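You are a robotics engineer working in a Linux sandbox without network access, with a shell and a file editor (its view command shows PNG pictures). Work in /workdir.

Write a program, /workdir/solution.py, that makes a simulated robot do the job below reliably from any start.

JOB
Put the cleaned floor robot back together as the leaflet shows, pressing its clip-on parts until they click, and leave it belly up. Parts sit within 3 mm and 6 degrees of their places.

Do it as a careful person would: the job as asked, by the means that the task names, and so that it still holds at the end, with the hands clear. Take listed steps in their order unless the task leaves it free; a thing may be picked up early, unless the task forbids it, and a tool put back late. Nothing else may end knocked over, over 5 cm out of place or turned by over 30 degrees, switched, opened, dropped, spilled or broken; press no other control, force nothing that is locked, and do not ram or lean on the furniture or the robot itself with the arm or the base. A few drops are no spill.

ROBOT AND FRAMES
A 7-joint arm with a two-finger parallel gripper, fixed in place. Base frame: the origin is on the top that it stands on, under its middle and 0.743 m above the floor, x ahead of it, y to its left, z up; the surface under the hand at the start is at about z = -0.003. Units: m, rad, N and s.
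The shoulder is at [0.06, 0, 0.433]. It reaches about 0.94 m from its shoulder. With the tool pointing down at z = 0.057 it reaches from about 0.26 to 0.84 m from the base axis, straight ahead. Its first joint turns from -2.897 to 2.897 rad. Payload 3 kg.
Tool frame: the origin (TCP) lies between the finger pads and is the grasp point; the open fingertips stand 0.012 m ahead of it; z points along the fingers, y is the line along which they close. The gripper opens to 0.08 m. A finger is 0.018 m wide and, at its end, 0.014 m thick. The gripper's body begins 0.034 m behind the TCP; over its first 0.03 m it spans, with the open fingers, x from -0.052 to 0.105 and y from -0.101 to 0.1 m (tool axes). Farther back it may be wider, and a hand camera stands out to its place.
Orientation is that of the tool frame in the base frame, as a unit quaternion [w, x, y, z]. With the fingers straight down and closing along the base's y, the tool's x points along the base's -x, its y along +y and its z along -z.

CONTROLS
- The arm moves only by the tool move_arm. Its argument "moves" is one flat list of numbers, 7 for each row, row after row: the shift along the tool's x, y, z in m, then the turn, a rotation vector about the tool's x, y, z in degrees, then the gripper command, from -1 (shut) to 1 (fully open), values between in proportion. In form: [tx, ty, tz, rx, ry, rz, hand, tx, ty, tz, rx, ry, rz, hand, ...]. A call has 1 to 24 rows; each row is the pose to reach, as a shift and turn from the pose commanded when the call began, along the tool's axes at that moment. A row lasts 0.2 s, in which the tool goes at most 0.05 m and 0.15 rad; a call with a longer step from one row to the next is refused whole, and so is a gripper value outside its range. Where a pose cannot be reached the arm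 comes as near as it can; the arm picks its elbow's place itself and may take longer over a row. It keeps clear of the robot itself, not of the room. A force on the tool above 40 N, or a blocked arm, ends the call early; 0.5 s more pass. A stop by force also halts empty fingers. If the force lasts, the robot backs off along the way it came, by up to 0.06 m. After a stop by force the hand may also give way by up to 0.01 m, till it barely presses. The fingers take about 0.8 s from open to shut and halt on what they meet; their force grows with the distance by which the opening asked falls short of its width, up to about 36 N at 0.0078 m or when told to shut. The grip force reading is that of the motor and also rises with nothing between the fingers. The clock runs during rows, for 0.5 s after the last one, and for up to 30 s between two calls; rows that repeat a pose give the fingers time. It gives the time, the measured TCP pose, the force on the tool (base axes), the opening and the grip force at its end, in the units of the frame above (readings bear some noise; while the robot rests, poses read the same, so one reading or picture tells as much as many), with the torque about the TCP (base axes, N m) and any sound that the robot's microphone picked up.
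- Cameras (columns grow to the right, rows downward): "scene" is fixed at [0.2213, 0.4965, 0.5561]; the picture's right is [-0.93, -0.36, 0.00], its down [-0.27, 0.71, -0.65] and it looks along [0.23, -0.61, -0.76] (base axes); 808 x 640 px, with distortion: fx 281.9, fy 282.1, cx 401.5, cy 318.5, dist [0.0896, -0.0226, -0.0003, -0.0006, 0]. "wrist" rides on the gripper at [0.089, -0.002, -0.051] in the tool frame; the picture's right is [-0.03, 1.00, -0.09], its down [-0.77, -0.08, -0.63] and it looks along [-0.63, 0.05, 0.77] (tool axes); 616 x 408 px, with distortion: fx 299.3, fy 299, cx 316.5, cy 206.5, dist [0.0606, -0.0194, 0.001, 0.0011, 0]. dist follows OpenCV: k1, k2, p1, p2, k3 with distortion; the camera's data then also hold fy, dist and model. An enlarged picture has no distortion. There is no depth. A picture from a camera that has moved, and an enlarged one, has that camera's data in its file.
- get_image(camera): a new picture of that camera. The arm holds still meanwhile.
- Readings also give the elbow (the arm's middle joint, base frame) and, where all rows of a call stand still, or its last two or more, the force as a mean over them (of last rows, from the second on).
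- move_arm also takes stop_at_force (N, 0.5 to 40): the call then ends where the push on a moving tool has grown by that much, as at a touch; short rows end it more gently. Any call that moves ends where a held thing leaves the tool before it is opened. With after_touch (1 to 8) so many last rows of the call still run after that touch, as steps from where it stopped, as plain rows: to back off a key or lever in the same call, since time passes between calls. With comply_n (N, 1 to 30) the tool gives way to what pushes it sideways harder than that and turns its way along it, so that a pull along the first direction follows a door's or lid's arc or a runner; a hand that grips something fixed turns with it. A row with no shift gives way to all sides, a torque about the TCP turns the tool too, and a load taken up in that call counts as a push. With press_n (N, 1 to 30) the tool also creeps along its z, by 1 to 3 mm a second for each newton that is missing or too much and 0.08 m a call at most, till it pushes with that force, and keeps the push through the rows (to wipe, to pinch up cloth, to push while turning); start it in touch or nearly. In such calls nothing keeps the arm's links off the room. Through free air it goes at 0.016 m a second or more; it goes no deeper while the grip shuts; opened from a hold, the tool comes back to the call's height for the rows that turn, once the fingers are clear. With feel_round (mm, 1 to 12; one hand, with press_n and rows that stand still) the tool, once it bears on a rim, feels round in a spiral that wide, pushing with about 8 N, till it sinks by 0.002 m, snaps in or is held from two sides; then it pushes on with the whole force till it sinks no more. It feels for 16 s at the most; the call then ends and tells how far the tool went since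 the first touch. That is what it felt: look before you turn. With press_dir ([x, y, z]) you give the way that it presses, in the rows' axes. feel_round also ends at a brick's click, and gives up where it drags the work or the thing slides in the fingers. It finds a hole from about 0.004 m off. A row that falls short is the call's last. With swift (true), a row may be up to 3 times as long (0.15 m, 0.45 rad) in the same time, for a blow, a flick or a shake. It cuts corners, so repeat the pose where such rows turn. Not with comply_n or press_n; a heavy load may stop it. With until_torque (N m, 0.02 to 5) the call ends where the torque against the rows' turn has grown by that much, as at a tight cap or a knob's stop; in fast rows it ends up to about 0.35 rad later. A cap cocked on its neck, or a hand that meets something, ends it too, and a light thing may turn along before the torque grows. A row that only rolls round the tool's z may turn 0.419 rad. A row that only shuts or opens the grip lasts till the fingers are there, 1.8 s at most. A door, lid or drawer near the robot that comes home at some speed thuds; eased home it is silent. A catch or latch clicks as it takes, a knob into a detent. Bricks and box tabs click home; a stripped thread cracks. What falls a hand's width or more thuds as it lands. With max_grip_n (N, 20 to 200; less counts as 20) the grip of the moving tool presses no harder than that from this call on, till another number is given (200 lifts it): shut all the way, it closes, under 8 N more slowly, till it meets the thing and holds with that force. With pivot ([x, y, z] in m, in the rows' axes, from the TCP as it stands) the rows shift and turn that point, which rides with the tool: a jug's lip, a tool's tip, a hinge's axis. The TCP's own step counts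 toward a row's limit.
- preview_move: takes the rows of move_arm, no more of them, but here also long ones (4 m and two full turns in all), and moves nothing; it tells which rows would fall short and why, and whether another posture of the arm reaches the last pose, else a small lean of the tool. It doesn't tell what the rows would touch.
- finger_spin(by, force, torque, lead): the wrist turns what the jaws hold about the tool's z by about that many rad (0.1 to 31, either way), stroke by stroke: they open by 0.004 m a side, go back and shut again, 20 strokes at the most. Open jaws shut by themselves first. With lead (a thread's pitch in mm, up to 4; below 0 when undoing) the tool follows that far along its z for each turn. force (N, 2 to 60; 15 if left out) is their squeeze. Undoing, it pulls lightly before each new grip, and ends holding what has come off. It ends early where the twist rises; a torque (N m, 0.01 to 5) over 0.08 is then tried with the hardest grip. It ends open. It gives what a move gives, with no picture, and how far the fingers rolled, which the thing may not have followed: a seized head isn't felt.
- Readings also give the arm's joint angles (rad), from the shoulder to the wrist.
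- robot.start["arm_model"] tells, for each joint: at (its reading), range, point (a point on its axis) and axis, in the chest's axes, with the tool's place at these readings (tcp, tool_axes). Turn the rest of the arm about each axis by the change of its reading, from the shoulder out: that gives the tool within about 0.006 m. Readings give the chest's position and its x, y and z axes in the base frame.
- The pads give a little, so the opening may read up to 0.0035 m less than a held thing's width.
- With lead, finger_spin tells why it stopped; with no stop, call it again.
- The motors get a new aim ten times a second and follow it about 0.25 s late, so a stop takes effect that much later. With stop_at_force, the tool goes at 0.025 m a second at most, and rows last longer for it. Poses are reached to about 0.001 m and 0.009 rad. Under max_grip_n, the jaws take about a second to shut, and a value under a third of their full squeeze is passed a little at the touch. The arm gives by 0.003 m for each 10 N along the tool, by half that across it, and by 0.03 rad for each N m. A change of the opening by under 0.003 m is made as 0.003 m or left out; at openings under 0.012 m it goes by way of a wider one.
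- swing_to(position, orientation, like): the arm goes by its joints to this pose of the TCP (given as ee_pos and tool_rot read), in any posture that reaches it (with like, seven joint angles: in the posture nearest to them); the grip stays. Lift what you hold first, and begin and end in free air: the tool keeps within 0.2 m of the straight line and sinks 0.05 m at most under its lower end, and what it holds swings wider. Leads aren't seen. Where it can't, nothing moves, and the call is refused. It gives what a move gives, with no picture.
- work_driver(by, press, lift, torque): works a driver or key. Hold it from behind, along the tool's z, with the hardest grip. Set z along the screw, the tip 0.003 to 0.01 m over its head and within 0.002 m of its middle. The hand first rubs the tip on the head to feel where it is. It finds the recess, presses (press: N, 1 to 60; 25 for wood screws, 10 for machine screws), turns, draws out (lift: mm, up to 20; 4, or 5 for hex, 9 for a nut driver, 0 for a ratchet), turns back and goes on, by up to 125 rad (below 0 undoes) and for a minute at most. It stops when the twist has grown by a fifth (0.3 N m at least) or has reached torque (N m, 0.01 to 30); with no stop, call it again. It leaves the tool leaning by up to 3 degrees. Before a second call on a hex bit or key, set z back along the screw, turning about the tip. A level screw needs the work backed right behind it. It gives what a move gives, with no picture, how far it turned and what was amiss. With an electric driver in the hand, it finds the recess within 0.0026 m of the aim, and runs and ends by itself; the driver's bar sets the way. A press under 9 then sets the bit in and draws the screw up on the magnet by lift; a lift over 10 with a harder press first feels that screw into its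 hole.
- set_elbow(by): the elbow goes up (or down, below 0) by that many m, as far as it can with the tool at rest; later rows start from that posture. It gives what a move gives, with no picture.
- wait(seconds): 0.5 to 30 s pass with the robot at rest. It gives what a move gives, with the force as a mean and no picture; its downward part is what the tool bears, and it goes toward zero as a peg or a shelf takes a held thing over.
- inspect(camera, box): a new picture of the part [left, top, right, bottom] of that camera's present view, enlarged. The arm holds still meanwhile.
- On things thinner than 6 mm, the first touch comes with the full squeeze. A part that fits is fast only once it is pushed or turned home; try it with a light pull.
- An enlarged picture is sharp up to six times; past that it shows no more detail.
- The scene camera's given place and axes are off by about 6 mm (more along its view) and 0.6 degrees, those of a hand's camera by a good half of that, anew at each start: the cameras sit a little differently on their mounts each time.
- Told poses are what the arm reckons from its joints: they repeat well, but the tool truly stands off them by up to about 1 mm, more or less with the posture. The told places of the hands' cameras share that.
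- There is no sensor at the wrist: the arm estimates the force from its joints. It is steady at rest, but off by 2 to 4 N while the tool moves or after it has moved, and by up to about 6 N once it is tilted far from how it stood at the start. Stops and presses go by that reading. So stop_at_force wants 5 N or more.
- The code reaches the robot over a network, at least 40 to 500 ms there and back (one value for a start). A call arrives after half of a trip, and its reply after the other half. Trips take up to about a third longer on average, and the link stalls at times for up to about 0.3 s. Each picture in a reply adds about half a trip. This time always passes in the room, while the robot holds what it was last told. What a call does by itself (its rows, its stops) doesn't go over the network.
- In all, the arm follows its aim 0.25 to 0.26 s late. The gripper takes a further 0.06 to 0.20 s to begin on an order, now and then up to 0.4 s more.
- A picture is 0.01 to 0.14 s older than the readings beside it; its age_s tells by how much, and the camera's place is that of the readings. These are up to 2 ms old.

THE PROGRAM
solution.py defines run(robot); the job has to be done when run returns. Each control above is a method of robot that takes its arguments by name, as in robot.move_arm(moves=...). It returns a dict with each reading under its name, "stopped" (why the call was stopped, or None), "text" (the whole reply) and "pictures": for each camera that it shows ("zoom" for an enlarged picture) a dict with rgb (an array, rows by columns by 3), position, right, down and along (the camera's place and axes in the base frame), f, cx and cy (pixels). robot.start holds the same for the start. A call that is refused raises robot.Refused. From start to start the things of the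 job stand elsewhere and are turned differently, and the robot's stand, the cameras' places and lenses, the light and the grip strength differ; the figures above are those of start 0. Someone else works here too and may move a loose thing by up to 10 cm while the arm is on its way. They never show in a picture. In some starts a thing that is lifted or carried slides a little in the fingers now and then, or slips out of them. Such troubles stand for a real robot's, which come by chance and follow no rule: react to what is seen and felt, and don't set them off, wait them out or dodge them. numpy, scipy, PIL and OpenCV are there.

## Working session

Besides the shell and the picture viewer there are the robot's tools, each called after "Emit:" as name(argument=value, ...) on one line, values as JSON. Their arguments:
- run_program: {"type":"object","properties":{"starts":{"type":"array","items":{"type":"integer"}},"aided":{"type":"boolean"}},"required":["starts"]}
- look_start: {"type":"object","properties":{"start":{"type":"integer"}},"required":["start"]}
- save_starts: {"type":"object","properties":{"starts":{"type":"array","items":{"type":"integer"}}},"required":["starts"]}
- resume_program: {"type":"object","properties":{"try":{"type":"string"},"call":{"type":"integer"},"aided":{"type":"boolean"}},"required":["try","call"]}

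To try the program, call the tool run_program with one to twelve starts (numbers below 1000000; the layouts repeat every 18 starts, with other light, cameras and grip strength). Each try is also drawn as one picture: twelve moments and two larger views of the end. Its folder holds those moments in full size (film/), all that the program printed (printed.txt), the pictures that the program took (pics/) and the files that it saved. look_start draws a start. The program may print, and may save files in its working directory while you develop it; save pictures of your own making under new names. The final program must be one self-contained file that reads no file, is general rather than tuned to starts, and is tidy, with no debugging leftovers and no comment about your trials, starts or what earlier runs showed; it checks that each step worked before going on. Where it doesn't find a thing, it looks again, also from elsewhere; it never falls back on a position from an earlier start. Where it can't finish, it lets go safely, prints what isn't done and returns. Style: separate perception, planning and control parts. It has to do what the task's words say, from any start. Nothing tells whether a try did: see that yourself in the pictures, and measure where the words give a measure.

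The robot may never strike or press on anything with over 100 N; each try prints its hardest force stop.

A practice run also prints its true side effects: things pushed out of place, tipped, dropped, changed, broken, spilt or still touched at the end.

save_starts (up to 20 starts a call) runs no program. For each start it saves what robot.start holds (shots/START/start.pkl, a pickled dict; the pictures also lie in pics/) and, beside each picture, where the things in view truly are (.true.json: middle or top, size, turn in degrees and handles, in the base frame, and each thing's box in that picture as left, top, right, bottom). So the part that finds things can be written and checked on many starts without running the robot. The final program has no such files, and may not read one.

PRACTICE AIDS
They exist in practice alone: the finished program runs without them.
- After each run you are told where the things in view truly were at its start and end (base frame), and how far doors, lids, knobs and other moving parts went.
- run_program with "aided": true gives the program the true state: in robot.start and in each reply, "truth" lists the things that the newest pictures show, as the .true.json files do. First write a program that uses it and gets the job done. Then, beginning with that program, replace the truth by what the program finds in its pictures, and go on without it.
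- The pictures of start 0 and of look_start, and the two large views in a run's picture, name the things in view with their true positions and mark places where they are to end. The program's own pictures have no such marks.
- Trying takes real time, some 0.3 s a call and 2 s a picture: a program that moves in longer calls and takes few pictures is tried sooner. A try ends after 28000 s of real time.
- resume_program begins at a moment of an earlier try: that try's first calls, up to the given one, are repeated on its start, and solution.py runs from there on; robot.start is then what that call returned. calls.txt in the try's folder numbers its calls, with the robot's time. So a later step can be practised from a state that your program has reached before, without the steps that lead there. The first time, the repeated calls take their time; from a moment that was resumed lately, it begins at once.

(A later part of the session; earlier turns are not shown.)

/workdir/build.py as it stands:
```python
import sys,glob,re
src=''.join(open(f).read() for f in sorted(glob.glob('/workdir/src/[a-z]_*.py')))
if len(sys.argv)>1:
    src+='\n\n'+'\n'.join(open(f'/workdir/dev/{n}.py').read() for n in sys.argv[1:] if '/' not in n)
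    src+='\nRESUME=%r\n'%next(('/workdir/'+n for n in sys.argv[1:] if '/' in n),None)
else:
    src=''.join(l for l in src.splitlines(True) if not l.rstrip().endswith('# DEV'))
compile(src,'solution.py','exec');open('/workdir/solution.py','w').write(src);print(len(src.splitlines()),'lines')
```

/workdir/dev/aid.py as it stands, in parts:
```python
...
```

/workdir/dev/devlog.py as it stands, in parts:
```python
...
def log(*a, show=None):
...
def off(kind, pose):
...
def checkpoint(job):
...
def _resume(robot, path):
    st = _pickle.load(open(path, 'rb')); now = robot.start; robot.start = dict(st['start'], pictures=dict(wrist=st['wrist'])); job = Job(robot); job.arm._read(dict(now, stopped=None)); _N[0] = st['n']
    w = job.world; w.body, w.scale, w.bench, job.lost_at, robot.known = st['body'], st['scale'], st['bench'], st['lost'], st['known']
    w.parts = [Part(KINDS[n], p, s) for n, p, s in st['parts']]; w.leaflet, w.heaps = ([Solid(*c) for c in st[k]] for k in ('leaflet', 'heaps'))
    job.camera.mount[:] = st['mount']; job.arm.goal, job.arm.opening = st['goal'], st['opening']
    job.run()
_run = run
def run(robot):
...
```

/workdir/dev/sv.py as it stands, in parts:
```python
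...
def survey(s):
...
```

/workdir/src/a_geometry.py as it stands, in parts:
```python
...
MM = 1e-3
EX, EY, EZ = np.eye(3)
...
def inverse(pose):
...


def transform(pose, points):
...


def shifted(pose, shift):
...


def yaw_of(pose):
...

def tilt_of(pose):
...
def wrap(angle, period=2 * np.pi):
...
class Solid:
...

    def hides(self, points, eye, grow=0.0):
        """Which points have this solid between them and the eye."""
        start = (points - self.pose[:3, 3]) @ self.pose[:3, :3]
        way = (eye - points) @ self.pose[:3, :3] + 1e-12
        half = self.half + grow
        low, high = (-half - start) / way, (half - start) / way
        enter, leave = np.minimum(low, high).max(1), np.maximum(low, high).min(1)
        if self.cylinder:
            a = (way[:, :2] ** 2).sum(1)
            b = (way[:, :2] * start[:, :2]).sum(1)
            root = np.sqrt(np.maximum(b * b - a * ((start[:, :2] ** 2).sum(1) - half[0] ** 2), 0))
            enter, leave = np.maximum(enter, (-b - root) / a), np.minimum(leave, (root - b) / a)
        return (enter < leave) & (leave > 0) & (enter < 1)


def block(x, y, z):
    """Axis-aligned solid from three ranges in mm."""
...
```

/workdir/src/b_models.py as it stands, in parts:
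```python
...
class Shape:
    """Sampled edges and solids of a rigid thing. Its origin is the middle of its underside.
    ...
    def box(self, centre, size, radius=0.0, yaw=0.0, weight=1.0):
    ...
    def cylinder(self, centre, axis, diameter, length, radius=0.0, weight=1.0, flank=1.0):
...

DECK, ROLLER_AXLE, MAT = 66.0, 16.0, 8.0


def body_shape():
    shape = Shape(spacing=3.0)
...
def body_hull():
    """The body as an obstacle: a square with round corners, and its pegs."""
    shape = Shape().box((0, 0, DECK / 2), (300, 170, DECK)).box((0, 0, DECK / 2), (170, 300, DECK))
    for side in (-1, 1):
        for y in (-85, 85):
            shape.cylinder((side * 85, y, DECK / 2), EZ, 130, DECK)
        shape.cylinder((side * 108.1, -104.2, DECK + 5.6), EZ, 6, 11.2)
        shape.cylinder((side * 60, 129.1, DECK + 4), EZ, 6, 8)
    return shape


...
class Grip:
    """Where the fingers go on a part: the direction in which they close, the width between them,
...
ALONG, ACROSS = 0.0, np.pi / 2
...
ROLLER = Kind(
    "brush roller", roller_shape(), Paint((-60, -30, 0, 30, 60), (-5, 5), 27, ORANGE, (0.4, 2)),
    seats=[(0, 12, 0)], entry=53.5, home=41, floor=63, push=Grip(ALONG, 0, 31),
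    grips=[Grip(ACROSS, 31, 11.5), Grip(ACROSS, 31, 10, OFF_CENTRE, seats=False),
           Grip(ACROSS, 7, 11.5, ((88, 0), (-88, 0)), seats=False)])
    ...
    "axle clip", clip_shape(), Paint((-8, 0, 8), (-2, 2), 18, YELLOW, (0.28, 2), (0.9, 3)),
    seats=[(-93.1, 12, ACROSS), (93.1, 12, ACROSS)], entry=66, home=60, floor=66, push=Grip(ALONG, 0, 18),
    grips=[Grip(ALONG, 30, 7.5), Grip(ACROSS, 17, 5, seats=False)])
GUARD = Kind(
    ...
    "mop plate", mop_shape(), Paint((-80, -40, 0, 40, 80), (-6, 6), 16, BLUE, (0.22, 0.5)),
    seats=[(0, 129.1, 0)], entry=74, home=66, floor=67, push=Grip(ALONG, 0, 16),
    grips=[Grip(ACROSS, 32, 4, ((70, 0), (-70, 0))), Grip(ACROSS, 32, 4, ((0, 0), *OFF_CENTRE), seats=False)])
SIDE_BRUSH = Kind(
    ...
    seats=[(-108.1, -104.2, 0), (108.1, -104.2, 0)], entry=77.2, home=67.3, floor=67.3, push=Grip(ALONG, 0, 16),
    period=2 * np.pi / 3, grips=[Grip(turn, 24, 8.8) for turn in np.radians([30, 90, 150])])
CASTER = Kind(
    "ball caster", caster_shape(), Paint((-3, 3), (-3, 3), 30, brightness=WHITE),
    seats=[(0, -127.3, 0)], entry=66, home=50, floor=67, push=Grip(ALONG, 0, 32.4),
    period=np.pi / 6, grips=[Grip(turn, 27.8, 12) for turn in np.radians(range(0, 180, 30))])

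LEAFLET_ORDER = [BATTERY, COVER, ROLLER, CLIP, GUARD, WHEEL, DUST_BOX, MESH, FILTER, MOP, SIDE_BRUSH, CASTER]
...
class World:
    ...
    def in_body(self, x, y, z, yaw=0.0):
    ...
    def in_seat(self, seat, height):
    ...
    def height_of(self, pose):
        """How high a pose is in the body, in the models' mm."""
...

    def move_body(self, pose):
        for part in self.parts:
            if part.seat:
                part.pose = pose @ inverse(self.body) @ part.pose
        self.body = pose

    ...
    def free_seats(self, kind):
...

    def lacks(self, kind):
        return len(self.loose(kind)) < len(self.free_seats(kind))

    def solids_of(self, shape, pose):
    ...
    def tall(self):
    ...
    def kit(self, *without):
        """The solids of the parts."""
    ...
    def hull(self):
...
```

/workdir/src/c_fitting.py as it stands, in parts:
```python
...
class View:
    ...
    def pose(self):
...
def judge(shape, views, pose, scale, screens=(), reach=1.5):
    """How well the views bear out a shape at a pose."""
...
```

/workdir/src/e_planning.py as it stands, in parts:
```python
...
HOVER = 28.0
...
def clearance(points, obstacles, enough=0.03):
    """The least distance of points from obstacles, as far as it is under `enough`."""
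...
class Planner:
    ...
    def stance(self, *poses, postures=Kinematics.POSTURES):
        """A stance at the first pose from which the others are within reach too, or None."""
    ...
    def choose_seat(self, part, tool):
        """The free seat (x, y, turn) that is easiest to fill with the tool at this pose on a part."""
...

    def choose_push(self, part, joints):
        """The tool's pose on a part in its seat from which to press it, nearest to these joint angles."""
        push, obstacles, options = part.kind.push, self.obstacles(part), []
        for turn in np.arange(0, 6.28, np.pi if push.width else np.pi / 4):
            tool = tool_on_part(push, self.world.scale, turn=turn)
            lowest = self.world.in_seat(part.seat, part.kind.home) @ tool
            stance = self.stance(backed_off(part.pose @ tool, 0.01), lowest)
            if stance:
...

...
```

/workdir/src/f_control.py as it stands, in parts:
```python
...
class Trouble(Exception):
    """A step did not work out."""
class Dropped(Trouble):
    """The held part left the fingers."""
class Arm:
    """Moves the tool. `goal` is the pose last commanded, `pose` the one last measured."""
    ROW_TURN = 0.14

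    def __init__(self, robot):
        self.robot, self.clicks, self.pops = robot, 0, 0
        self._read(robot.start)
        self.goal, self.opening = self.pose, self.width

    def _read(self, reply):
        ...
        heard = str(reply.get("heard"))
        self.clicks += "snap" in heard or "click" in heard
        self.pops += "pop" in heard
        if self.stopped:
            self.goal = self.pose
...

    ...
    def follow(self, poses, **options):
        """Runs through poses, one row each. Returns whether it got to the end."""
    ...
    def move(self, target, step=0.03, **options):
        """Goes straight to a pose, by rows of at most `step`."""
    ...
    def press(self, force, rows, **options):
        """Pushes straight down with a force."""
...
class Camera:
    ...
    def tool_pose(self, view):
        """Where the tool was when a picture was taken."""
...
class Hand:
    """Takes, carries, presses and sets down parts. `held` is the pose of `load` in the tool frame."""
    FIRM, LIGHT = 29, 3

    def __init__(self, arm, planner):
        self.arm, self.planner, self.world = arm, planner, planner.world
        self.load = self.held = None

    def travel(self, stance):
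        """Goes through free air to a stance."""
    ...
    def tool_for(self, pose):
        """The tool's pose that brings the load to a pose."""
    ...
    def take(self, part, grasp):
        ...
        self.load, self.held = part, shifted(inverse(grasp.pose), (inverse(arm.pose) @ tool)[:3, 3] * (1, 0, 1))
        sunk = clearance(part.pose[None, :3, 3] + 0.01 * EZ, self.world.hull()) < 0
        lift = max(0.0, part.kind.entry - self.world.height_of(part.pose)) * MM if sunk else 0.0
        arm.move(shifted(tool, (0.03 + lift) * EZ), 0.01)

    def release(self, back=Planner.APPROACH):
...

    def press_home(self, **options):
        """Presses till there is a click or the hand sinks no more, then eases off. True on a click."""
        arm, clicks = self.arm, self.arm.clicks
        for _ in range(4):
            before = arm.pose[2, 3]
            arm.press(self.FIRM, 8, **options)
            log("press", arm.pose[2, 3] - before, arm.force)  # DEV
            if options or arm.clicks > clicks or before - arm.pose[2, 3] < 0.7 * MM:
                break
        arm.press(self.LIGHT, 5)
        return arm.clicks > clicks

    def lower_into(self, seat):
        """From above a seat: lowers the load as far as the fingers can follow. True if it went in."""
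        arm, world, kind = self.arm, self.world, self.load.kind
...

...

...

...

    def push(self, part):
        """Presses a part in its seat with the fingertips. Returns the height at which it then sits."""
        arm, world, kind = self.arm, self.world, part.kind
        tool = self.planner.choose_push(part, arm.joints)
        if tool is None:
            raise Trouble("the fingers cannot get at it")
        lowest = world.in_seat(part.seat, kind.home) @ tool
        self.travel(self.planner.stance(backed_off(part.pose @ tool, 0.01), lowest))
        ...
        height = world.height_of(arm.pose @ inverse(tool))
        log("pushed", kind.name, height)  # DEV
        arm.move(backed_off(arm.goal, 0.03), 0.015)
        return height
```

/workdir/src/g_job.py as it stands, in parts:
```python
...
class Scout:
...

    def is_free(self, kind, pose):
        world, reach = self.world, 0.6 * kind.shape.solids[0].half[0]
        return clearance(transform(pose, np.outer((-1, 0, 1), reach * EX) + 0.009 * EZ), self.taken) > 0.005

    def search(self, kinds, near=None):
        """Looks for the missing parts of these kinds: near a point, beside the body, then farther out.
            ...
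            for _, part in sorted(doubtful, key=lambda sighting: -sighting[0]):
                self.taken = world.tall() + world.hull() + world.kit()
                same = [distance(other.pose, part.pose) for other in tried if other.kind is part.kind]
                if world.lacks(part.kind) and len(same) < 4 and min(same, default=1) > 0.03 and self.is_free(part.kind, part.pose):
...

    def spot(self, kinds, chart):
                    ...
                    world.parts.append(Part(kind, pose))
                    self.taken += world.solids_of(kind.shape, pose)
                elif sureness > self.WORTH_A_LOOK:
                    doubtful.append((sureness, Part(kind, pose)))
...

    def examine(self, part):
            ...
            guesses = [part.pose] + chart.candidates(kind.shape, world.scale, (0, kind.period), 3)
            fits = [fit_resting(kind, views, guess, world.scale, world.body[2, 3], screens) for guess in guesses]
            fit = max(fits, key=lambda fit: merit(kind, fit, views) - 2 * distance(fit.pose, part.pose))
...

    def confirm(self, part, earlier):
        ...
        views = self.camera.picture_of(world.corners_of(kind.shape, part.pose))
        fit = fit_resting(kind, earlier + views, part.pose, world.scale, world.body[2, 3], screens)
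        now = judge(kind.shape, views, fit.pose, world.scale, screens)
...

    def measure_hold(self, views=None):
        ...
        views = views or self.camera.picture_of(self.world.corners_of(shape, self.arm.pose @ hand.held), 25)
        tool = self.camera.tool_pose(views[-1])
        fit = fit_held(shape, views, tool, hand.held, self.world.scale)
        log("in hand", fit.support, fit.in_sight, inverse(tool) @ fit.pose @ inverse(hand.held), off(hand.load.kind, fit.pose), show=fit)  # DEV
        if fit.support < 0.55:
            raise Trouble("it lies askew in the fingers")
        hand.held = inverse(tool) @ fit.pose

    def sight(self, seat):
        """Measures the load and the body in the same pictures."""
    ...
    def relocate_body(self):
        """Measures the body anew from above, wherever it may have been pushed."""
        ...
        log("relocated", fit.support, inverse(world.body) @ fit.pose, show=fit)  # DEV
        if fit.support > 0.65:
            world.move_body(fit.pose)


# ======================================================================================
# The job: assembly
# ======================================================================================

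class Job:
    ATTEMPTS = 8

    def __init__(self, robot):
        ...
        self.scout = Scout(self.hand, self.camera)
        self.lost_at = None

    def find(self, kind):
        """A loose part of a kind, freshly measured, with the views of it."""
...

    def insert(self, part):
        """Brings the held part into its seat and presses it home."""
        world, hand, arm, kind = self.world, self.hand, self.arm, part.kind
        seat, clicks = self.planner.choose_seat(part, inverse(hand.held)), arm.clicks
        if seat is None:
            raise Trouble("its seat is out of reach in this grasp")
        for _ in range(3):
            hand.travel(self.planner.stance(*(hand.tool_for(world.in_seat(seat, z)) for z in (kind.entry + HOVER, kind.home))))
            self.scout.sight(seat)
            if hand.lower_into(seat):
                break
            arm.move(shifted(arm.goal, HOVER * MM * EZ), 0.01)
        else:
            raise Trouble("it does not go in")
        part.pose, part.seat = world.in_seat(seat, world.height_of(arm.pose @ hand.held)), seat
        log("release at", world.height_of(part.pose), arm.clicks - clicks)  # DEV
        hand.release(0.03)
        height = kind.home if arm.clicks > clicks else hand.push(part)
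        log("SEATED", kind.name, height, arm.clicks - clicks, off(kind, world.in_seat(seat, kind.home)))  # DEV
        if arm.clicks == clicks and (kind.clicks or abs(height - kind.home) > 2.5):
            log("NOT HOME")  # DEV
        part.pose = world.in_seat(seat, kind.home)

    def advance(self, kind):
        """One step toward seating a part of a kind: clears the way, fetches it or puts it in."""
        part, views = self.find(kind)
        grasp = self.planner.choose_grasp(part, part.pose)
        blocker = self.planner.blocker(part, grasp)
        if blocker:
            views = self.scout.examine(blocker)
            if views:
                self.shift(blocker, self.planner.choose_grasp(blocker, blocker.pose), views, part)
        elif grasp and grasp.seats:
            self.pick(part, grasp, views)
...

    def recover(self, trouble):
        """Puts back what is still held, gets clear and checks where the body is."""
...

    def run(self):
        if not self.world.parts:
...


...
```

View /workdir/v.png

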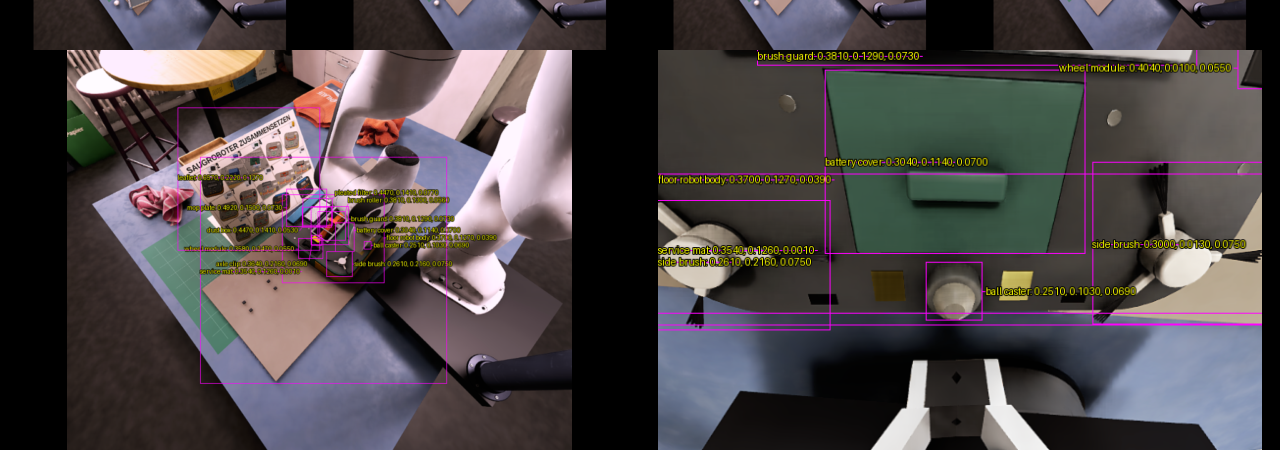

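```bash
cd /workdir && cp -r src src_020 && python3 - <<'E'
import re
def sub(f,a,b,n=1):
    s=open(f).read(); assert s.count(a)>=1,(f,a); open(f,'w').write(s.replace(a,b) if n==0 else s.replace(a,b,n))
A,B,E_,F,G=('src/'+n+'.py' for n in ('a_geometry','b_models','e_planning','f_control','g_job'))
sub(A,'''    def hides(self, points, eye, grow=0.0):
        """Which points have this solid between them and the eye."""
''','''    def crossing(self, points, eye, grow):
        """Where the lines from points to the eye enter and leave the solid, as shares of their length."""
''')
sub(A,'''        return (enter < leave) & (leave > 0) & (enter < 1)
''','''        return enter, leave

    def hides(self, points, eye, grow=0.0):
        """Which points have this solid between them and the eye."""
        enter, leave = self.crossing(points, eye, grow)
        return (enter < leave) & (leave > 0) & (enter < 1)


@dataclass
class Hollowed:
    """Solids with bays sunk into their top, the deepest bay first. It serves wherever a solid does."""
    solids: list
    bays: list

    def placed(self, pose, scale=1.0):
        return Hollowed(*([solid.placed(pose, scale) for solid in group] for group in (self.solids, self.bays)))

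    def corners(self):
        return np.vstack([solid.corners() for solid in self.solids])

    def distance_from(self, point):
        return min(solid.distance_from(point) for solid in self.solids)

    def gap(self, points):
        gaps = np.min([solid.gap(points) for solid in self.solids], 0)
        near = gaps < 0.004
        for bay in self.bays if near.any() else ():
            gaps[near] = np.maximum(gaps[near], -bay.gap(points[near]))
        return gaps

    def hides(self, points, eye, grow=0.0):
        for bay in self.bays:
            enter, leave = bay.crossing(points, eye, 0.0)
            points = points + (eye - points) * (leave * (enter < 0) * (leave > 0))[:, None]
        return np.any([solid.hides(points, eye, grow) for solid in self.solids], 0)
''')
sub(B,'''    """The body as an obstacle: a square with round corners, and its pegs."""
    shape = Shape().box((0, 0, DECK / 2), (300, 170, DECK)).box((0, 0, DECK / 2), (170, 300, DECK))
    for side in (-1, 1):
        for y in (-85, 85):
            shape.cylinder((side * 85, y, DECK / 2), EZ, 130, DECK)
        shape.cylinder''','''    """The body as an obstacle: a square with round corners, its bays and its pegs."""
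    shape = Shape().box((0, 0, DECK / 2), (300, 170, DECK)).box((0, 0, DECK / 2), (170, 300, DECK))
    for x, y in product((-85, 85), repeat=2):
        shape.cylinder((x, y, DECK / 2), EZ, 130, DECK)
    bays = [block((x - length / 2, x + length / 2), (y - width / 2, y + width / 2), (floor, DECK + 8))
            for x, y, length, width, floor in BAYS]
    shape.solids = [Hollowed(shape.solids, bays)]
    for side in (-1, 1):
        shape.cylinder''')
sub(B,'''DECK, ROLLER_AXLE, MAT = 66.0, 16.0, 8.0
''','''DECK, ROLLER_AXLE, MAT = 66.0, 16.0, 8.0
BAYS = [(-126.2, 12, 32, 84, 22), (126.2, 12, 32, 84, 22), (0, -70.1, 77, 39, 25), (0, -70.1, 28, 69, 40),
        (0, 82, 111, 51, 30), (0, 12, 152, 62, 38), (0, -70.1, 95, 75, 62), (0, 12, 159, 75, 62)]
''')
sub(B,'''floor=66, push=Grip(ALONG, 0, 18),
    grips=[Grip(ALONG, 30''','''floor=66, push=Grip(ALONG, 0, 18),
    clicks=True, grips=[Grip(ALONG, 30''')
sub(B,"floor=67, push=Grip(ALONG, 0, 16),\n","floor=67, push=Grip(ALONG, 0, 16), clicks=True,\n")
sub(B,"    period=2 * np.pi / 3,","    clicks=True, period=2 * np.pi / 3,")
sub(B,"home=50, floor=67, push=Grip(ALONG, 0, 32.4),\n    period","home=54, floor=67, push=Grip(ALONG, 0, 32.4),\n    clicks=True, period")
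sub(B,'''    def move_body(self, pose):''','''    def over_body(self, pose):
        return self.hull()[0].distance_from(np.r_[pose[:2, 3], self.body[2, 3] + 0.01]) < 0

    def ground_under(self, pose):
        """The height of the mat or the deck beneath a pose."""
        return self.body[2, 3] + DECK * MM * self.scale * self.over_body(pose)

    def move_body(self, pose):''')
sub(B,'''    def lacks(self, kind):''','''    def seat_under(self, part):
        """The free seat, if any, in which a loose part already lies."""
        for x, y, yaw in self.free_seats(part.kind):
            offset = inverse(self.in_body(x, y, part.kind.entry, yaw)) @ part.pose
            askew = wrap(yaw_of(offset), 2 * np.pi if part.kind is ROLLER else part.kind.period)
            if np.hypot(*offset[:2, 3]) < 0.004 and offset[2, 3] < 0 and tilt_of(offset) < 0.15:
                if abs(askew) < 0.07 or part.kind is CASTER:
                    return x, y, yaw + yaw_of(offset) - askew
        return None

    def lacks(self, kind):''')

sub(F,'''`pose` the one last measured."""''','''`pose` the one last measured.
    `latched` counts the clicks heard, less the pops of parts coming off again."""''')
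sub(F,"self.robot, self.clicks, self.pops = robot, 0, 0","self.robot, self.latched = robot, 0")
sub(F,'''        self.clicks += "snap" in heard or "click" in heard
        self.pops += "pop" in heard
''','''        self.latched += heard.count("snap") + heard.count("click") - heard.count("pop")
''')
sub(F,"    FIRM, LIGHT = 29, 3\n","    PRESSES, LIGHT = (14, 22, 29, 29, 29, 30), 3\n")
sub(F,'''        sunk = clearance(part.pose[None, :3, 3] + 0.01 * EZ, self.world.hull()) < 0
        lift = max(0.0, part.kind.entry - self.world.height_of(part.pose)) * MM if sunk else 0.0
        arm.move(shifted(tool, (0.03 + lift) * EZ), 0.01)
''','''        self.gripped = arm.width
        sunk = max(0.0, self.world.ground_under(part.pose) - part.pose[2, 3])
        arm.move(shifted(tool, (0.03 + sunk) * EZ), 0.01)

    def check_grip(self):
        if self.arm.width < 0.3 * self.gripped:
            raise Dropped("the jaws are empty")
''')
sub(F,"self.load = self.held = None","self.load = self.held = self.gripped = None")
s=open(F).read()
a=s.index('    def press_home');b=s.index('    def lower_into')
s=s[:a]+'''    def press_home(self, **options):
        """Presses ever harder till there is a click or the hand sinks no more, then eases off.
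        True on a click."""
        arm, latched = self.arm, self.arm.latched
        for force in self.PRESSES[-1:] if options else self.PRESSES:
            before = arm.pose[2, 3]
            arm.press(force, 6, **options)
            log("press", force, arm.pose[2, 3] - before, arm.force)  # DEV
            if arm.latched > latched or (force > 25 and before - arm.pose[2, 3] < 0.7 * MM):
                break
        arm.press(self.LIGHT, 5)
        return arm.latched > latched

'''+s[b:]
open(F,'w').write(s)

sub(G,'''    def is_free(self, kind, pose):
        world, reach = self.world, 0.6 * kind.shape.solids[0].half[0]
        return clearance(transform(pose, np.outer((-1, 0, 1), reach * EX) + 0.009 * EZ), self.taken) > 0.005
''','''    def is_free(self, kind, pose):
        """Whether nothing known lies where a part of this kind would."""
        spine = np.outer((-0.6, 0, 0.6), kind.shape.solids[0].half[0] * EX) + 0.009 * EZ
        return clearance(transform(pose, spine), self.world.tall() + self.world.hull() + self.world.kit()) > 0.005
''')
sub(G,"                self.taken = world.tall() + world.hull() + world.kit()\n","")
sub(G,"            self.taken = world.tall() + world.hull() + world.kit()\n","")
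sub(G,"                    self.taken += world.solids_of(kind.shape, pose)\n","")
sub(G,"guess, world.scale, world.body[2, 3], screens)","guess, world.scale, world.ground_under(guess), screens)")
sub(G,"part.pose, world.scale, world.body[2, 3], screens)","part.pose, world.scale, world.ground_under(part.pose), screens)")
sub(G,'''        tool = self.camera.tool_pose(views[-1])
''','''        hand.check_grip()
        tool = self.camera.tool_pose(views[-1])
''')
sub(G,'''        if fit.support < 0.55:
            raise Trouble("it lies askew''','''        if fit.support < 0.55:
            self.arm.follow([self.arm.goal])
            hand.check_grip()
            raise Trouble("it lies askew''')
sub(G,'''        if fit.support > 0.65:
            world.move_body(fit.pose)
''','''        if fit.support > 0.65:
            world.move_body(fit.pose)
        return views

    def review(self):
        """Looks the body over, and notes as loose every part that is in plain view and not in its seat."""
        world, views = self.world, self.relocate_body()
        for part in world.parts:
            fit = judge(part.kind.shape, views, part.pose, world.scale, world.hull() + world.kit(part), 2.5)
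            log("review", part.kind.name, fit.support, fit.in_sight, off(part.kind, part.pose))  # DEV
''')
s=open(G).read()
a=s.index('    def insert');b=s.index('    def advance')
s=s[:a]+'''    def insert(self, part):
        """Brings the held part into its seat and presses it home."""
        world, hand, arm, kind = self.world, self.hand, self.arm, part.kind
        seat, latched = self.planner.choose_seat(part, inverse(hand.held)), arm.latched
        if seat is None:
            raise Trouble("its seat is out of reach in this grasp")
        for _ in range(3):
            hand.travel(self.planner.stance(*(hand.tool_for(world.in_seat(seat, z)) for z in (kind.entry + HOVER, kind.home))))
            self.scout.sight(seat)
            if hand.lower_into(seat):
                break
            arm.move(shifted(arm.goal, HOVER * MM * EZ), 0.01)
        else:
            raise Trouble("it does not go in")
        part.pose = world.in_seat(seat, world.height_of(arm.pose @ hand.held))
        log("release at", world.height_of(part.pose), arm.latched - latched)  # DEV
        hand.release(0.03)
        self.settle(part, seat, latched)

    def settle(self, part, seat, latched):
        """Pushes a part in its seat till it has clicked or, if it is not the clip-on sort, lies at the bottom.
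        `latched` is the count of clicks before it went in."""
        kind = part.kind
        for _ in range(2):
            if self.arm.latched <= latched:
                above = self.hand.push(part, seat) - kind.home
            if self.arm.latched > latched or (not kind.clicks and -4.5 < above < 2):
                part.pose, part.seat = self.world.in_seat(seat, kind.home), seat
                log("SEATED", kind.name, self.arm.latched - latched, off(kind, part.pose))  # DEV
                return
        raise Trouble("it does not go home")

'''+s[b:]
s=s.replace('''        part, views = self.find(kind)
        grasp =''','''        part, views = self.find(kind)
        seat = self.world.seat_under(part)
        if seat:
            part.pose = self.world.in_seat(seat, self.world.height_of(part.pose))
            return self.settle(part, seat, self.arm.latched)
        grasp =''')
a=s.index('    def run(self)')
s=s[:a]+'''    def assemble(self):
        for kind in LEAFLET_ORDER:
            attempts = 0
            while self.world.free_seats(kind):
                checkpoint(self)  # DEV
                attempts += 1
                if attempts > self.ATTEMPTS * len(kind.seats):
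                    raise Trouble(f"the {kind.name} cannot be fitted")
                try:
                    self.advance(kind)
                except Trouble as trouble:
                    log("TROUBLE", kind.name, trouble)  # DEV
                    print(f"{kind.name}: {trouble}")
                    self.recover(trouble)

    def run(self):
        try:
            self.scout.survey()
            self.assemble()
            self.scout.review()
        except Trouble as trouble:
            log("GAVE UP", trouble)  # DEV
            print(f"Stopped: {trouble}.")
        missing = [kind.name for kind in LEAFLET_ORDER if self.world.free_seats(kind)]
        print("Not fitted: " + ", ".join(missing) if missing else "All parts are home.")


def run(robot):
    Job(robot).run()
'''
open(G,'w').write(s)
sub(F,"def push(self, part):","def push(self, part, seat):")
sub(F,"choose_push(part, arm.joints)","choose_push(part, seat, arm.joints)")
sub(F,"world.in_seat(part.seat, kind.home) @ tool","world.in_seat(seat, kind.home) @ tool")
sub(F,'''        log("pushed", kind.name, height)  # DEV
''','''        log("pushed", kind.name, height)  # DEV
        part.pose = world.in_seat(seat, max(height, kind.home))
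''')
sub(E_,"def choose_push(self, part, joints):","def choose_push(self, part, seat, joints):")
sub(E_,"self.world.in_seat(part.seat, part.kind.home) @ tool","self.world.in_seat(seat, part.kind.home) @ tool")
sub('dev/devlog.py',"    job.run()\n","    job.scout.survey = lambda: None; job.run()\n")
E
cat dev/p1.py dev/sv.py; grep -h heard runs/*/log.txt runs/*/printed.txt | grep -o 'heard[^|]*' | sort | uniq -c
```

```text
exec(open('dev/sv.py').read())
import time
for s in map(int,sys.argv[1:]):
    V,w,arm,P=setup(s); line=str(s); t=time.time()
    def rest(p,g,avoid=None):
        global line
        q=next((q for q in P.free_places(p,avoid) if P.allows_regrasp(p,g,q)),None)
        if q is None: line+='(NOREST)'; return
        line+='(w%.0f t%.0f rest %.2f)'%(g.width*1e3,180-np.degrees(tilt_of(g.entry)),distance(q,p.pose)); p.pose=q
    for k in LEAFLET_ORDER:
        for p in w.loose(k):
            n=k.name.split()[-1][:4]
            g=P.choose_grasp(p,p.pose); o=P.blocker(p,g)
            while o: og=P.choose_grasp(o,o.pose); line+=f' [{o.kind.name} {og.cost:.1f}]'; rest(o,og,p); g=P.choose_grasp(p,p.pose); o=P.blocker(p,g) if line.count('[')<4 else None
            if g is None: line+=f' {n}:NONE'; p.seat=w.free_seats(k)[0]; p.pose=w.in_seat(p.seat,k.home); continue
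            if g.cost>.5: line+=f' {n}:{g.cost:.1f}/{g.crowding:.1f}'
            if not g.seats: rest(p,g); g=P.choose_grasp(p,p.pose)
            p.seat=P.choose_seat(p,g.pose) or w.free_seats(k)[0]; p.pose=w.in_seat(p.seat,k.home)
    print(line,'%.0fs'%(time.time()-t),flush=True)
import pickle,glob,sys
sys.path.insert(0,'/workdir/dev')
exec(open('/workdir/dev/meas.py').read()); exec(open('/workdir/dev/aid.py').read())
def survey(s):
    out,start=pickle.load(open(glob.glob(f'/workdir/runs/01[89]_start{s}/survey.pkl')[0],'rb'))
    T=list(start['truth'])
    for o in out:
        for t in o[3]:
            if 'centre' in t and not any(t['name']==u['name'] and 'centre' in u and np.linalg.norm(np.subtract(t['centre'],u['centre']))<.03 for u in T): T.append(t)
    V={}
    for tag,pic,pose,_ in out:
        V.setdefault(tag,[]).append(View(pic,np.eye(4),[Solid(pose@s.pose,s.half+4*MM) for s in fingers(.08)+PALM[:2]]))
    return V,true_world(T),T,start
def calibrated(s):
    V,w,T,st=survey(s); vs=sum(V.values(),[]); m=np.eye(4)
    for v in vs: v.mount=m
    f=fit_shape(BODY,vs,w.body,w.scale,(.001,.001,.001,.002,.002,.02),(12,8,5,3,2),calibrate=True)
    return V,w,T,st
def setup(s):
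    V,w,T,st=calibrated(s); vs=sum(V.values(),[])
    f=find_leaflet(V['leaf']+V['over'],w); w.leaflet=[q.placed(f.pose) for q in LEAFLET.solids]
    w.heaps=find_heaps(Chart(vs,w.in_body(0,50,-3),(.7,.45),4*MM,w.hull()+w.leaflet))
    w.bench=cv2.convexHull(np.vstack([w.footprint(p.kind.shape,p.pose) for p in w.parts]))
    class R: start=st
    arm=Arm(R); return V,w,arm,Planner(st,w,Camera(R,arm).in_tool)
      1 heard: pop 
     14 heard: snap 
      1 heard: thud 
```

```bash
cd /workdir && python3 - <<'E'
def sub(f,a,b,n=1):
    s=open(f).read(); assert s.count(a)>=1,(f,a); open(f,'w').write(s.replace(a,b) if n==0 else s.replace(a,b,n))
G='src/g_job.py'
sub(G,"        if seat:\n            part.pose = self","        if seat and part is not self.stuck:\n            part.pose = self")
sub(G,'''        raise Trouble("it does not go home")''','''        self.stuck = part
        raise Trouble("it does not go home")''')
sub(G,"        self.lost_at = None\n","        self.lost_at = self.stuck = None\n")
open('dev/ed.py','w').write('''def sub(f,a,b,n=1):
    s=open(f).read(); assert s.count(a)>=1,(f,a); open(f,'w').write(s.replace(a,b) if n==0 else s.replace(a,b,n))
def span(f,a,b,new):
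    s=open(f).read(); i=s.index(a); j=s.index(b,i+1) if b else len(s); open(f,'w').write(s[:i]+new+s[j:])
A,B,C,D,E_,F,G=('/workdir/src/'+n+'.py' for n in ('a_geometry','b_models','c_fitting','d_finding','e_planning','f_control','g_job'))
''')
E
python3 dev/p1.py 19 21 27; python3 build.py aid devlog; python3 -m pyflakes solution.py 2>&1 | head
```

```text
19 pack:1.9/0.0(w74 t40 rest 0.19) [dust box 0.0](w49 t0 rest 0.06) roll:3.0/0.3(w7 t26 rest 0.14) clip:1.1/0.0(w17 t0 rest 0.03) 13s
21 clip:2.4/0.0(w28 t30 rest 0.10) clip:1.5/0.0(w16 t20 rest 0.11) box:1.7/0.0(w3 t20 rest 0.12) 3s
27 pack:0.7/0.5 guar:1.3/0.0(w30 t10 rest 0.09) box:1.5/0.0(w3 t10 rest 0.10) [mop plate 0.0](w30 t0 rest 0.54) 8s
1995 lines
python3.13: No module named pyflakes
```

Emit:
run_program(starts=[0,1,3,9], aided=true)

```text
start 0: the program ran to its end; ended at 2307 s after 1806 calls; force stops 0; side effects: none; picture: runs/021_start0/film.png
truly, at the start (base frame, m): floor robot body middle [0.36, -0.066, 0.042], turned -104.0 degrees; battery pack middle [0.142, -0.341, 0.023], turned -88.0 degrees; brush roller middle [0.436, 0.285, 0.02], turned -101.0 degrees; dust box middle [0.251, 0.36, 0.027], turned 92.0 degrees; mesh screen middle [0.369, -0.314, 0.013], turned 74.0 degrees; pleated filter middle [0.273, -0.498, 0.013], turned 73.0 degrees; battery cover middle [0.119, -0.445, 0.012], turned 148.0 degrees; brush guard middle [0.531, 0.272, 0.015], turned -80.0 degrees; axle clip middle [0.322, 0.283, 0.013], turned 91.0 degrees; wheel module middle [0.356, 0.151, 0.036], turned -128.0 degrees; side brush middle [0.279, 0.201, 0.012], turned 47.0 degrees; axle clip middle [0.331, 0.388, 0.013], turned 87.0 degrees; wheel module middle [0.297, -0.247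, 0.036], turned -133.0 degrees; side brush middle [0.282, -0.337, 0.012], turned -7.0 degrees; ball caster middle [0.358, 0.248, 0.02], turned 102.0 degrees; mop plate middle [0.435, -0.384, 0.012], turned -93.0 degrees
truly, at the end (base frame, m): 
battery pack: it has moved
mop plate: it does not go home
mop plate: it is nowhere to be seen
mop plate: it is nowhere to be seen
mop plate: it is nowhere to be seen
mop plate: it is nowhere to be seen
mop plate: it is nowhere to be seen
mop plate: it is nowhere to be seen
mop plate: it is nowhere to be seen
Stopped: the mop plate cannot be fitted.
Not fitted: mop plate, side brush, ball caster

start 1: the program ran to its end; ended at 969 s after 549 calls; force stops 5, the hardest at 50 N; side effects: none; picture: runs/021_start1/film.png
truly, at the start (base frame, m): floor robot body middle [0.459, -0.126, 0.04], turned -159.0 degrees; battery pack middle [0.184, -0.124, 0.021], turned -78.0 degrees; brush roller middle [0.891, 0.154, 0.01], turned 116.0 degrees; dust box middle [0.714, 0.215, 0.025], turned 180.0 degrees; mesh screen middle [0.276, -0.294, 0.011], turned 29.0 degrees; pleated filter middle [0.086, -0.387, 0.008], turned 111.0 degrees; battery cover middle [0.068, -0.212, 0.01], turned 118.0 degrees; brush guard middle [0.816, -0.051, 0.014], turned -23.0 degrees; axle clip middle [0.54, 0.274, 0.003], turned 59.0 degrees; wheel module middle [0.616, 0.026, 0.035], turned 49.0 degrees; side brush middle [0.564, 0.137, 0.01], turned 151.0 degrees; axle clip middle [0.78, 0.148, 0.011], turned 170.0 degrees; wheel module middle [0.289, -0.197, 0.035], turned 35.0 degrees; side brush middle [0.199, -0.26, 0.01], turned 6.0 degrees; ball caster middle [0.728, 0.133, 0.018], turned 78.0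 degrees; mop plate middle [0.256, -0.448, 0.009], turned 177.0 degrees
truly, at the end (base frame, m): floor robot body middle [0.462, -0.127, 0.04], turned -159.0 degrees; brush roller middle [0.467, -0.137, 0.057], turned -159.0 degrees; dust box middle [0.49, -0.202, 0.054], turned -159.0 degrees; pleated filter middle [0.49, -0.201, 0.079], turned -159.0 degrees; battery cover middle [0.437, -0.062, 0.072], turned 21.0 degrees; brush guard middle [0.466, -0.138, 0.076], turned -159.0 degrees; axle clip middle [0.381, -0.17, 0.071], turned 21.0 degrees; wheel module middle [0.581, -0.094, 0.056], turned 21.0 degrees; side brush middle [0.335, -0.076, 0.077], turned -39.0 degrees; axle clip middle [0.551, -0.105, 0.071], turned -159.0 degrees; wheel module middle [0.35, -0.182, 0.056], turned 21.0 degrees; side brush middle [0.526, 0.017, 0.077], turned 81.0 degrees; ball caster middle [0.417, -0.01, 0.071], turned -24.0 degrees; mop plate middle [0.507, -0.245, 0.075], turned -159.0 degrees; service mat middle [0.464, -0.107, 0.001], turned -150.0 degrees; leaflet middle [0.639, -0.356, 0.127], turned -151.0 degrees
All parts are home.

start 3: the program ran to its end; ended at 1016 s after 645 calls; force stops 0; side effects: none; picture: runs/021_start3/film.png
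truly, at the start (base frame, m): floor robot body middle [0.453, 0.402, 0.04], turned 141.0 degrees; battery pack middle [0.275, 0.632, 0.022], turned 177.0 degrees; brush roller middle [0.71, 0.234, 0.019], turned 14.0 degrees; dust box middle [0.83, 0.343, 0.026], turned -43.0 degrees; mesh screen middle [0.203, 0.469, 0.013], turned -39.0 degrees; pleated filter middle [0.036, 0.564, 0.012], turned 92.0 degrees; battery cover middle [0.09, 0.692, 0.01], turned 4.0 degrees; brush guard middle [0.668, 0.091, 0.015], turned -70.0 degrees; axle clip middle [0.823, 0.274, 0.013], turned 89.0 degrees; wheel module middle [0.621, 0.322, 0.035], turned -26.0 degrees; side brush middle [0.704, 0.403, 0.012], turned -60.0 degrees; axle clip middle [0.855, 0.19, 0.005], turned 132.0 degrees; wheel module middle [0.287, 0.503, 0.035], turned 140.0 degrees; side brush middle [0.209, 0.551, 0.012], turned -24.0 degrees; ball caster middle [0.679, 0.334, 0.02], turned -3.0 degrees; mop plate middle [0.063, 0.423, 0.01], turned -39.0 degrees
truly, at the end (base frame, m): floor robot body middle [0.457, 0.406, 0.04], turned 141.0 degrees; brush roller middle [0.449, 0.397, 0.057], turned 141.0 degrees; dust box middle [0.409, 0.346, 0.054], turned 141.0 degrees; pleated filter middle [0.409, 0.347, 0.078], turned -39.0 degrees; battery cover middle [0.498, 0.457, 0.071], turned -39.0 degrees; brush guard middle [0.45, 0.397, 0.074], turned -39.0 degrees; axle clip middle [0.518, 0.343, 0.07], turned -39.0 degrees; wheel module middle [0.542, 0.323, 0.056], turned -39.0 degrees; side brush middle [0.589, 0.425, 0.076], turned 141.0 degrees; axle clip middle [0.382, 0.452, 0.07], turned -39.0 degrees; wheel module middle [0.358, 0.472, 0.056], turned 141.0 degrees; side brush middle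 [0.449, 0.549, 0.076], turned 21.0 degrees; ball caster middle [0.532, 0.499, 0.07], turned -84.0 degrees; mop plate middle [0.381, 0.312, 0.074], turned 141.0 degrees; service mat middle [0.443, 0.417, 0.003], turned 150.0 degrees
axle clip: it does not go home
mop plate: it does not go home
All parts are home.

start 9: the program ran to its end; ended at 910 s after 625 calls; force stops 0; side effects: none; picture: runs/021_start9/film.png
truly, at the start (base frame, m): floor robot body middle [0.375, -0.304, 0.04], turned -180.0 degrees; battery pack middle [0.138, -0.204, 0.022], turned 18.0 degrees; brush roller middle [0.713, -0.298, 0.019], turned -175.0 degrees; dust box middle [0.846, -0.195, 0.022], turned -108.0 degrees; mesh screen middle [0.163, -0.388, 0.012], turned 8.0 degrees; pleated filter middle [0.025, -0.402, 0.012], turned 8.0 degrees; battery cover middle [0.099, -0.287, 0.011], turned -166.0 degrees; brush guard middle [0.744, -0.414, 0.015], turned -13.0 degrees; axle clip middle [0.633, -0.03, 0.005], turned 63.0 degrees; wheel module middle [0.578, -0.253, 0.035], turned -7.0 degrees; side brush middle [0.608, -0.149, 0.011], turned 22.0 degrees; axle clip middle [0.696, -0.168, 0.012], turned 172.0 degrees; wheel module middle [0.199, -0.308, 0.035], turned 10.0 degrees; side brush middle [-0.046, -0.264, 0.011], turned 139.0 degrees; ball caster middle [0.632, -0.221, 0.019], turned 171.0 degrees; mop plate middle [0.038, -0.455, 0.011], turned -172.0 degrees
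truly, at the end (base frame, m): floor robot body middle [0.377, -0.306, 0.04], turned -180.0 degrees; brush roller middle [0.377, -0.317, 0.057], turned -180.0 degrees; dust box middle [0.377, -0.384, 0.054], turned -180.0 degrees; pleated filter middle [0.377, -0.384, 0.078], turned -180.0 degrees; battery cover middle [0.376, -0.239, 0.071], turned -180.0 degrees; brush guard middle [0.377, -0.317, 0.075], turned 0.0 degrees; axle clip middle [0.288, -0.318, 0.07], turned 0.0 degrees; wheel module middle [0.496, -0.316, 0.056], turned 0.0 degrees; side brush middle [0.279, -0.217, 0.076], turned -60.0 degrees; axle clip middle [0.465, -0.317, 0.07], turned -180.0 degrees; wheel module middle [0.257, -0.318, 0.056], turned 0.0 degrees; side brush middle [0.468, -0.207, 0.076], turned -179.0 degrees; ball caster middle [0.376, -0.185, 0.07], turned -149.0 degrees; mop plate middle [0.377, -0.428, 0.074], turned 0.0 degrees; service mat middle [0.389, -0.3, 0.003], turned -175.0 degrees; leaflet middle [0.43, -0.62, 0.129], turned 180.0 degrees
wheel module: the fingers met something
pleated filter: the fingers met something
pleated filter: the fingers met something
pleated filter: the fingers met something
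pleated filter: the fingers met something
pleated filter: the fingers met something
pleated filter: the fingers met something
All parts are home.
```

```bash
cd /workdir; for s in 0 1 3 9; do echo == $s; ./lg 021_start$s 'TROUBLE|moved|limit|real time|left|thud|pop|rest |review|blocked' 130 | awk '!/nowhere/ || n++<1' | sed 's/^\([0-9]*\) [0-9]*: review /R /' | awk '/^R /{printf "%s %s %s; ", $3,$4,$5; next} {print}'; done
```

```text
== 0
66 94:   ~ moved battery pack [56 24 0] -2 
67 94:   ~ moved battery pack [5 1 0] 1 
67 94: TROUBLE battery pack it has moved 
68 96:   ~ moved battery pack [19 9 0] 0 
98 140:   ~ moved battery pack [0 -1 -14] 0 
149 214:   ~ moved brush roller [0 0 -12] 0 
251 363:   ~ moved wheel module [0 0 -7] 0 
252 365:   ~ moved wheel module [-1 0 -9] 0 
281 408:   ~ moved wheel module [-1 0 -11] 0 
282 410:   ~ moved wheel module [0 0 -3] 0 
305 444:   ~ moved dust box [0 0 -17] 0 
333 492:   ~ moved mesh screen [0 0 -19] 0 
426 660:   ~ moved mop plate [8 0 -8] -6 
427 662:   ~ moved mop plate [5 -1 -2] -2 
436 674: TROUBLE mop plate it does not go home 
581 843: TROUBLE mop plate it is nowhere to be seen 
1805 2307: real time 3187 cpu 441.8 
== 1
107 182:   ~ moved battery pack [0 0 -19] 0 
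108 185:   > stopped in row 6: the force on the tool passed its limit at 40 N (the readings are from after the stop) 
109 187:   > stopped in row 6: the force on the tool passed its limit at 45 N (the readings are from after the stop) 
110 188:   > stopped in row 4: the force on the tool passed its limit at 50 N (the readings are from after the stop) 
123 215:   ~ moved battery cover [-8 -3 0] -1 
186 342:   ~ moved brush roller [0 -3 -7] -1 
198 367:   ~ moved brush roller [-7 15 0] 0 
208 383:   ~ moved brush roller [0 0 -13] 0 
315 569:   ~ moved wheel module [0 0 -6] 0 
316 571:   ~ moved wheel module [0 0 -10] 0 
316 571:   > heard: snap | stopped in row 6: the force on the tool passed its limit at 40 N (the readings are from after the stop)
343 617:   ~ moved wheel module [-1 0 -9] 0 
344 619:   ~ moved wheel module [0 0 -6] 0 
366 658:   ~ moved dust box [0 0 -17] 1 
394 703:   ~ moved mesh screen [0 0 -19] 0 
539 958:   > heard: snap | stopped in row 2: the force on the tool passed its limit at 40 N (the readings are from after the stop)
pack 0 0; cover 0.906 1; module 0.938 0.73; screen 0 0; plate 0.773 0.811; brush 0.885 1; clip 0.979 0.727; clip 0.988 0.727; guard 0.946 1; module 0.919 0.722; brush 0.918 1; caster 0.77 0.758; box 0.939 0.00901; filter 0.973 1; roller 0.764 0.737; 547 968: real time 1458 cpu 85.44 
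== 3
87 126:   ~ moved battery pack [0 0 -18] 0 
137 197:   ~ moved brush roller [0 0 -12] -1 
157 231:   ~ moved axle clip [-15 1 0] 0 
173 255:   ~ moved axle clip [8 0 0] 0 
223 336:   ~ moved axle clip [1 -2 -2] -1 
239 362: TROUBLE axle clip it does not go home 
320 486:   ~ moved wheel module [0 0 -14] 0 
347 524:   ~ moved wheel module [0 0 -6] 0 
348 526:   ~ moved wheel module [-1 0 -9] 0 
390 593:   ~ moved dust box [-1 0 -16] 0 
418 636:   ~ moved mesh screen [1 0 -17] 0 
508 816:   ~ moved mop plate [1 0 -3] -1 
524 841: TROUBLE mop plate it does not go home 
pack 0 0; cover 0.914 1; module 0.897 0.73; screen 0 0; filter 0.932 1; plate 0.737 0.811; brush 0.879 1; clip 0.926 0.727; clip 0.941 0.727; brush 0.846 1; caster 0.895 0.756; box 0.917 0.00901; guard 0.899 1; module 0.862 0.73; roller 0.807 0.729; 643 1016: real time 1809 cpu 110.3 
== 9
89 129:   ~ moved battery pack [0 0 -18] 360 
137 195:   ~ moved brush roller [0 1 -11] 0 
247 358: TROUBLE wheel module the fingers met something 
280 402:   ~ moved wheel module [0 0 -15] 0 
308 442:   ~ moved wheel module [0 0 -14] 0 
347 501:   ~ moved dust box [0 1 -16] -1 
375 540:   ~ moved mesh screen [0 1 -18] 1 
392 568: TROUBLE pleated filter the fingers met something 
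407 589: TROUBLE pleated filter the fingers met something 
422 608: TROUBLE pleated filter the fingers met something 
437 629: TROUBLE pleated filter the fingers met something 
452 651: TROUBLE pleated filter the fingers met something 
467 672: TROUBLE pleated filter the fingers met something 
pack 0 0; cover 0.89 1; module 0.918 0.726; screen 0 0; filter 0.733 1; plate 0.623 0.811; brush 0.852 1; clip 0.942 0.66; clip 0.948 0.66; module 0.862 0.726; brush 0.843 1; caster 0.715 0.758; box 0.92 0.0135; guard 0.897 1; roller 0.74 0.711; 622 910: real time 1396 cpu 94.34 
```

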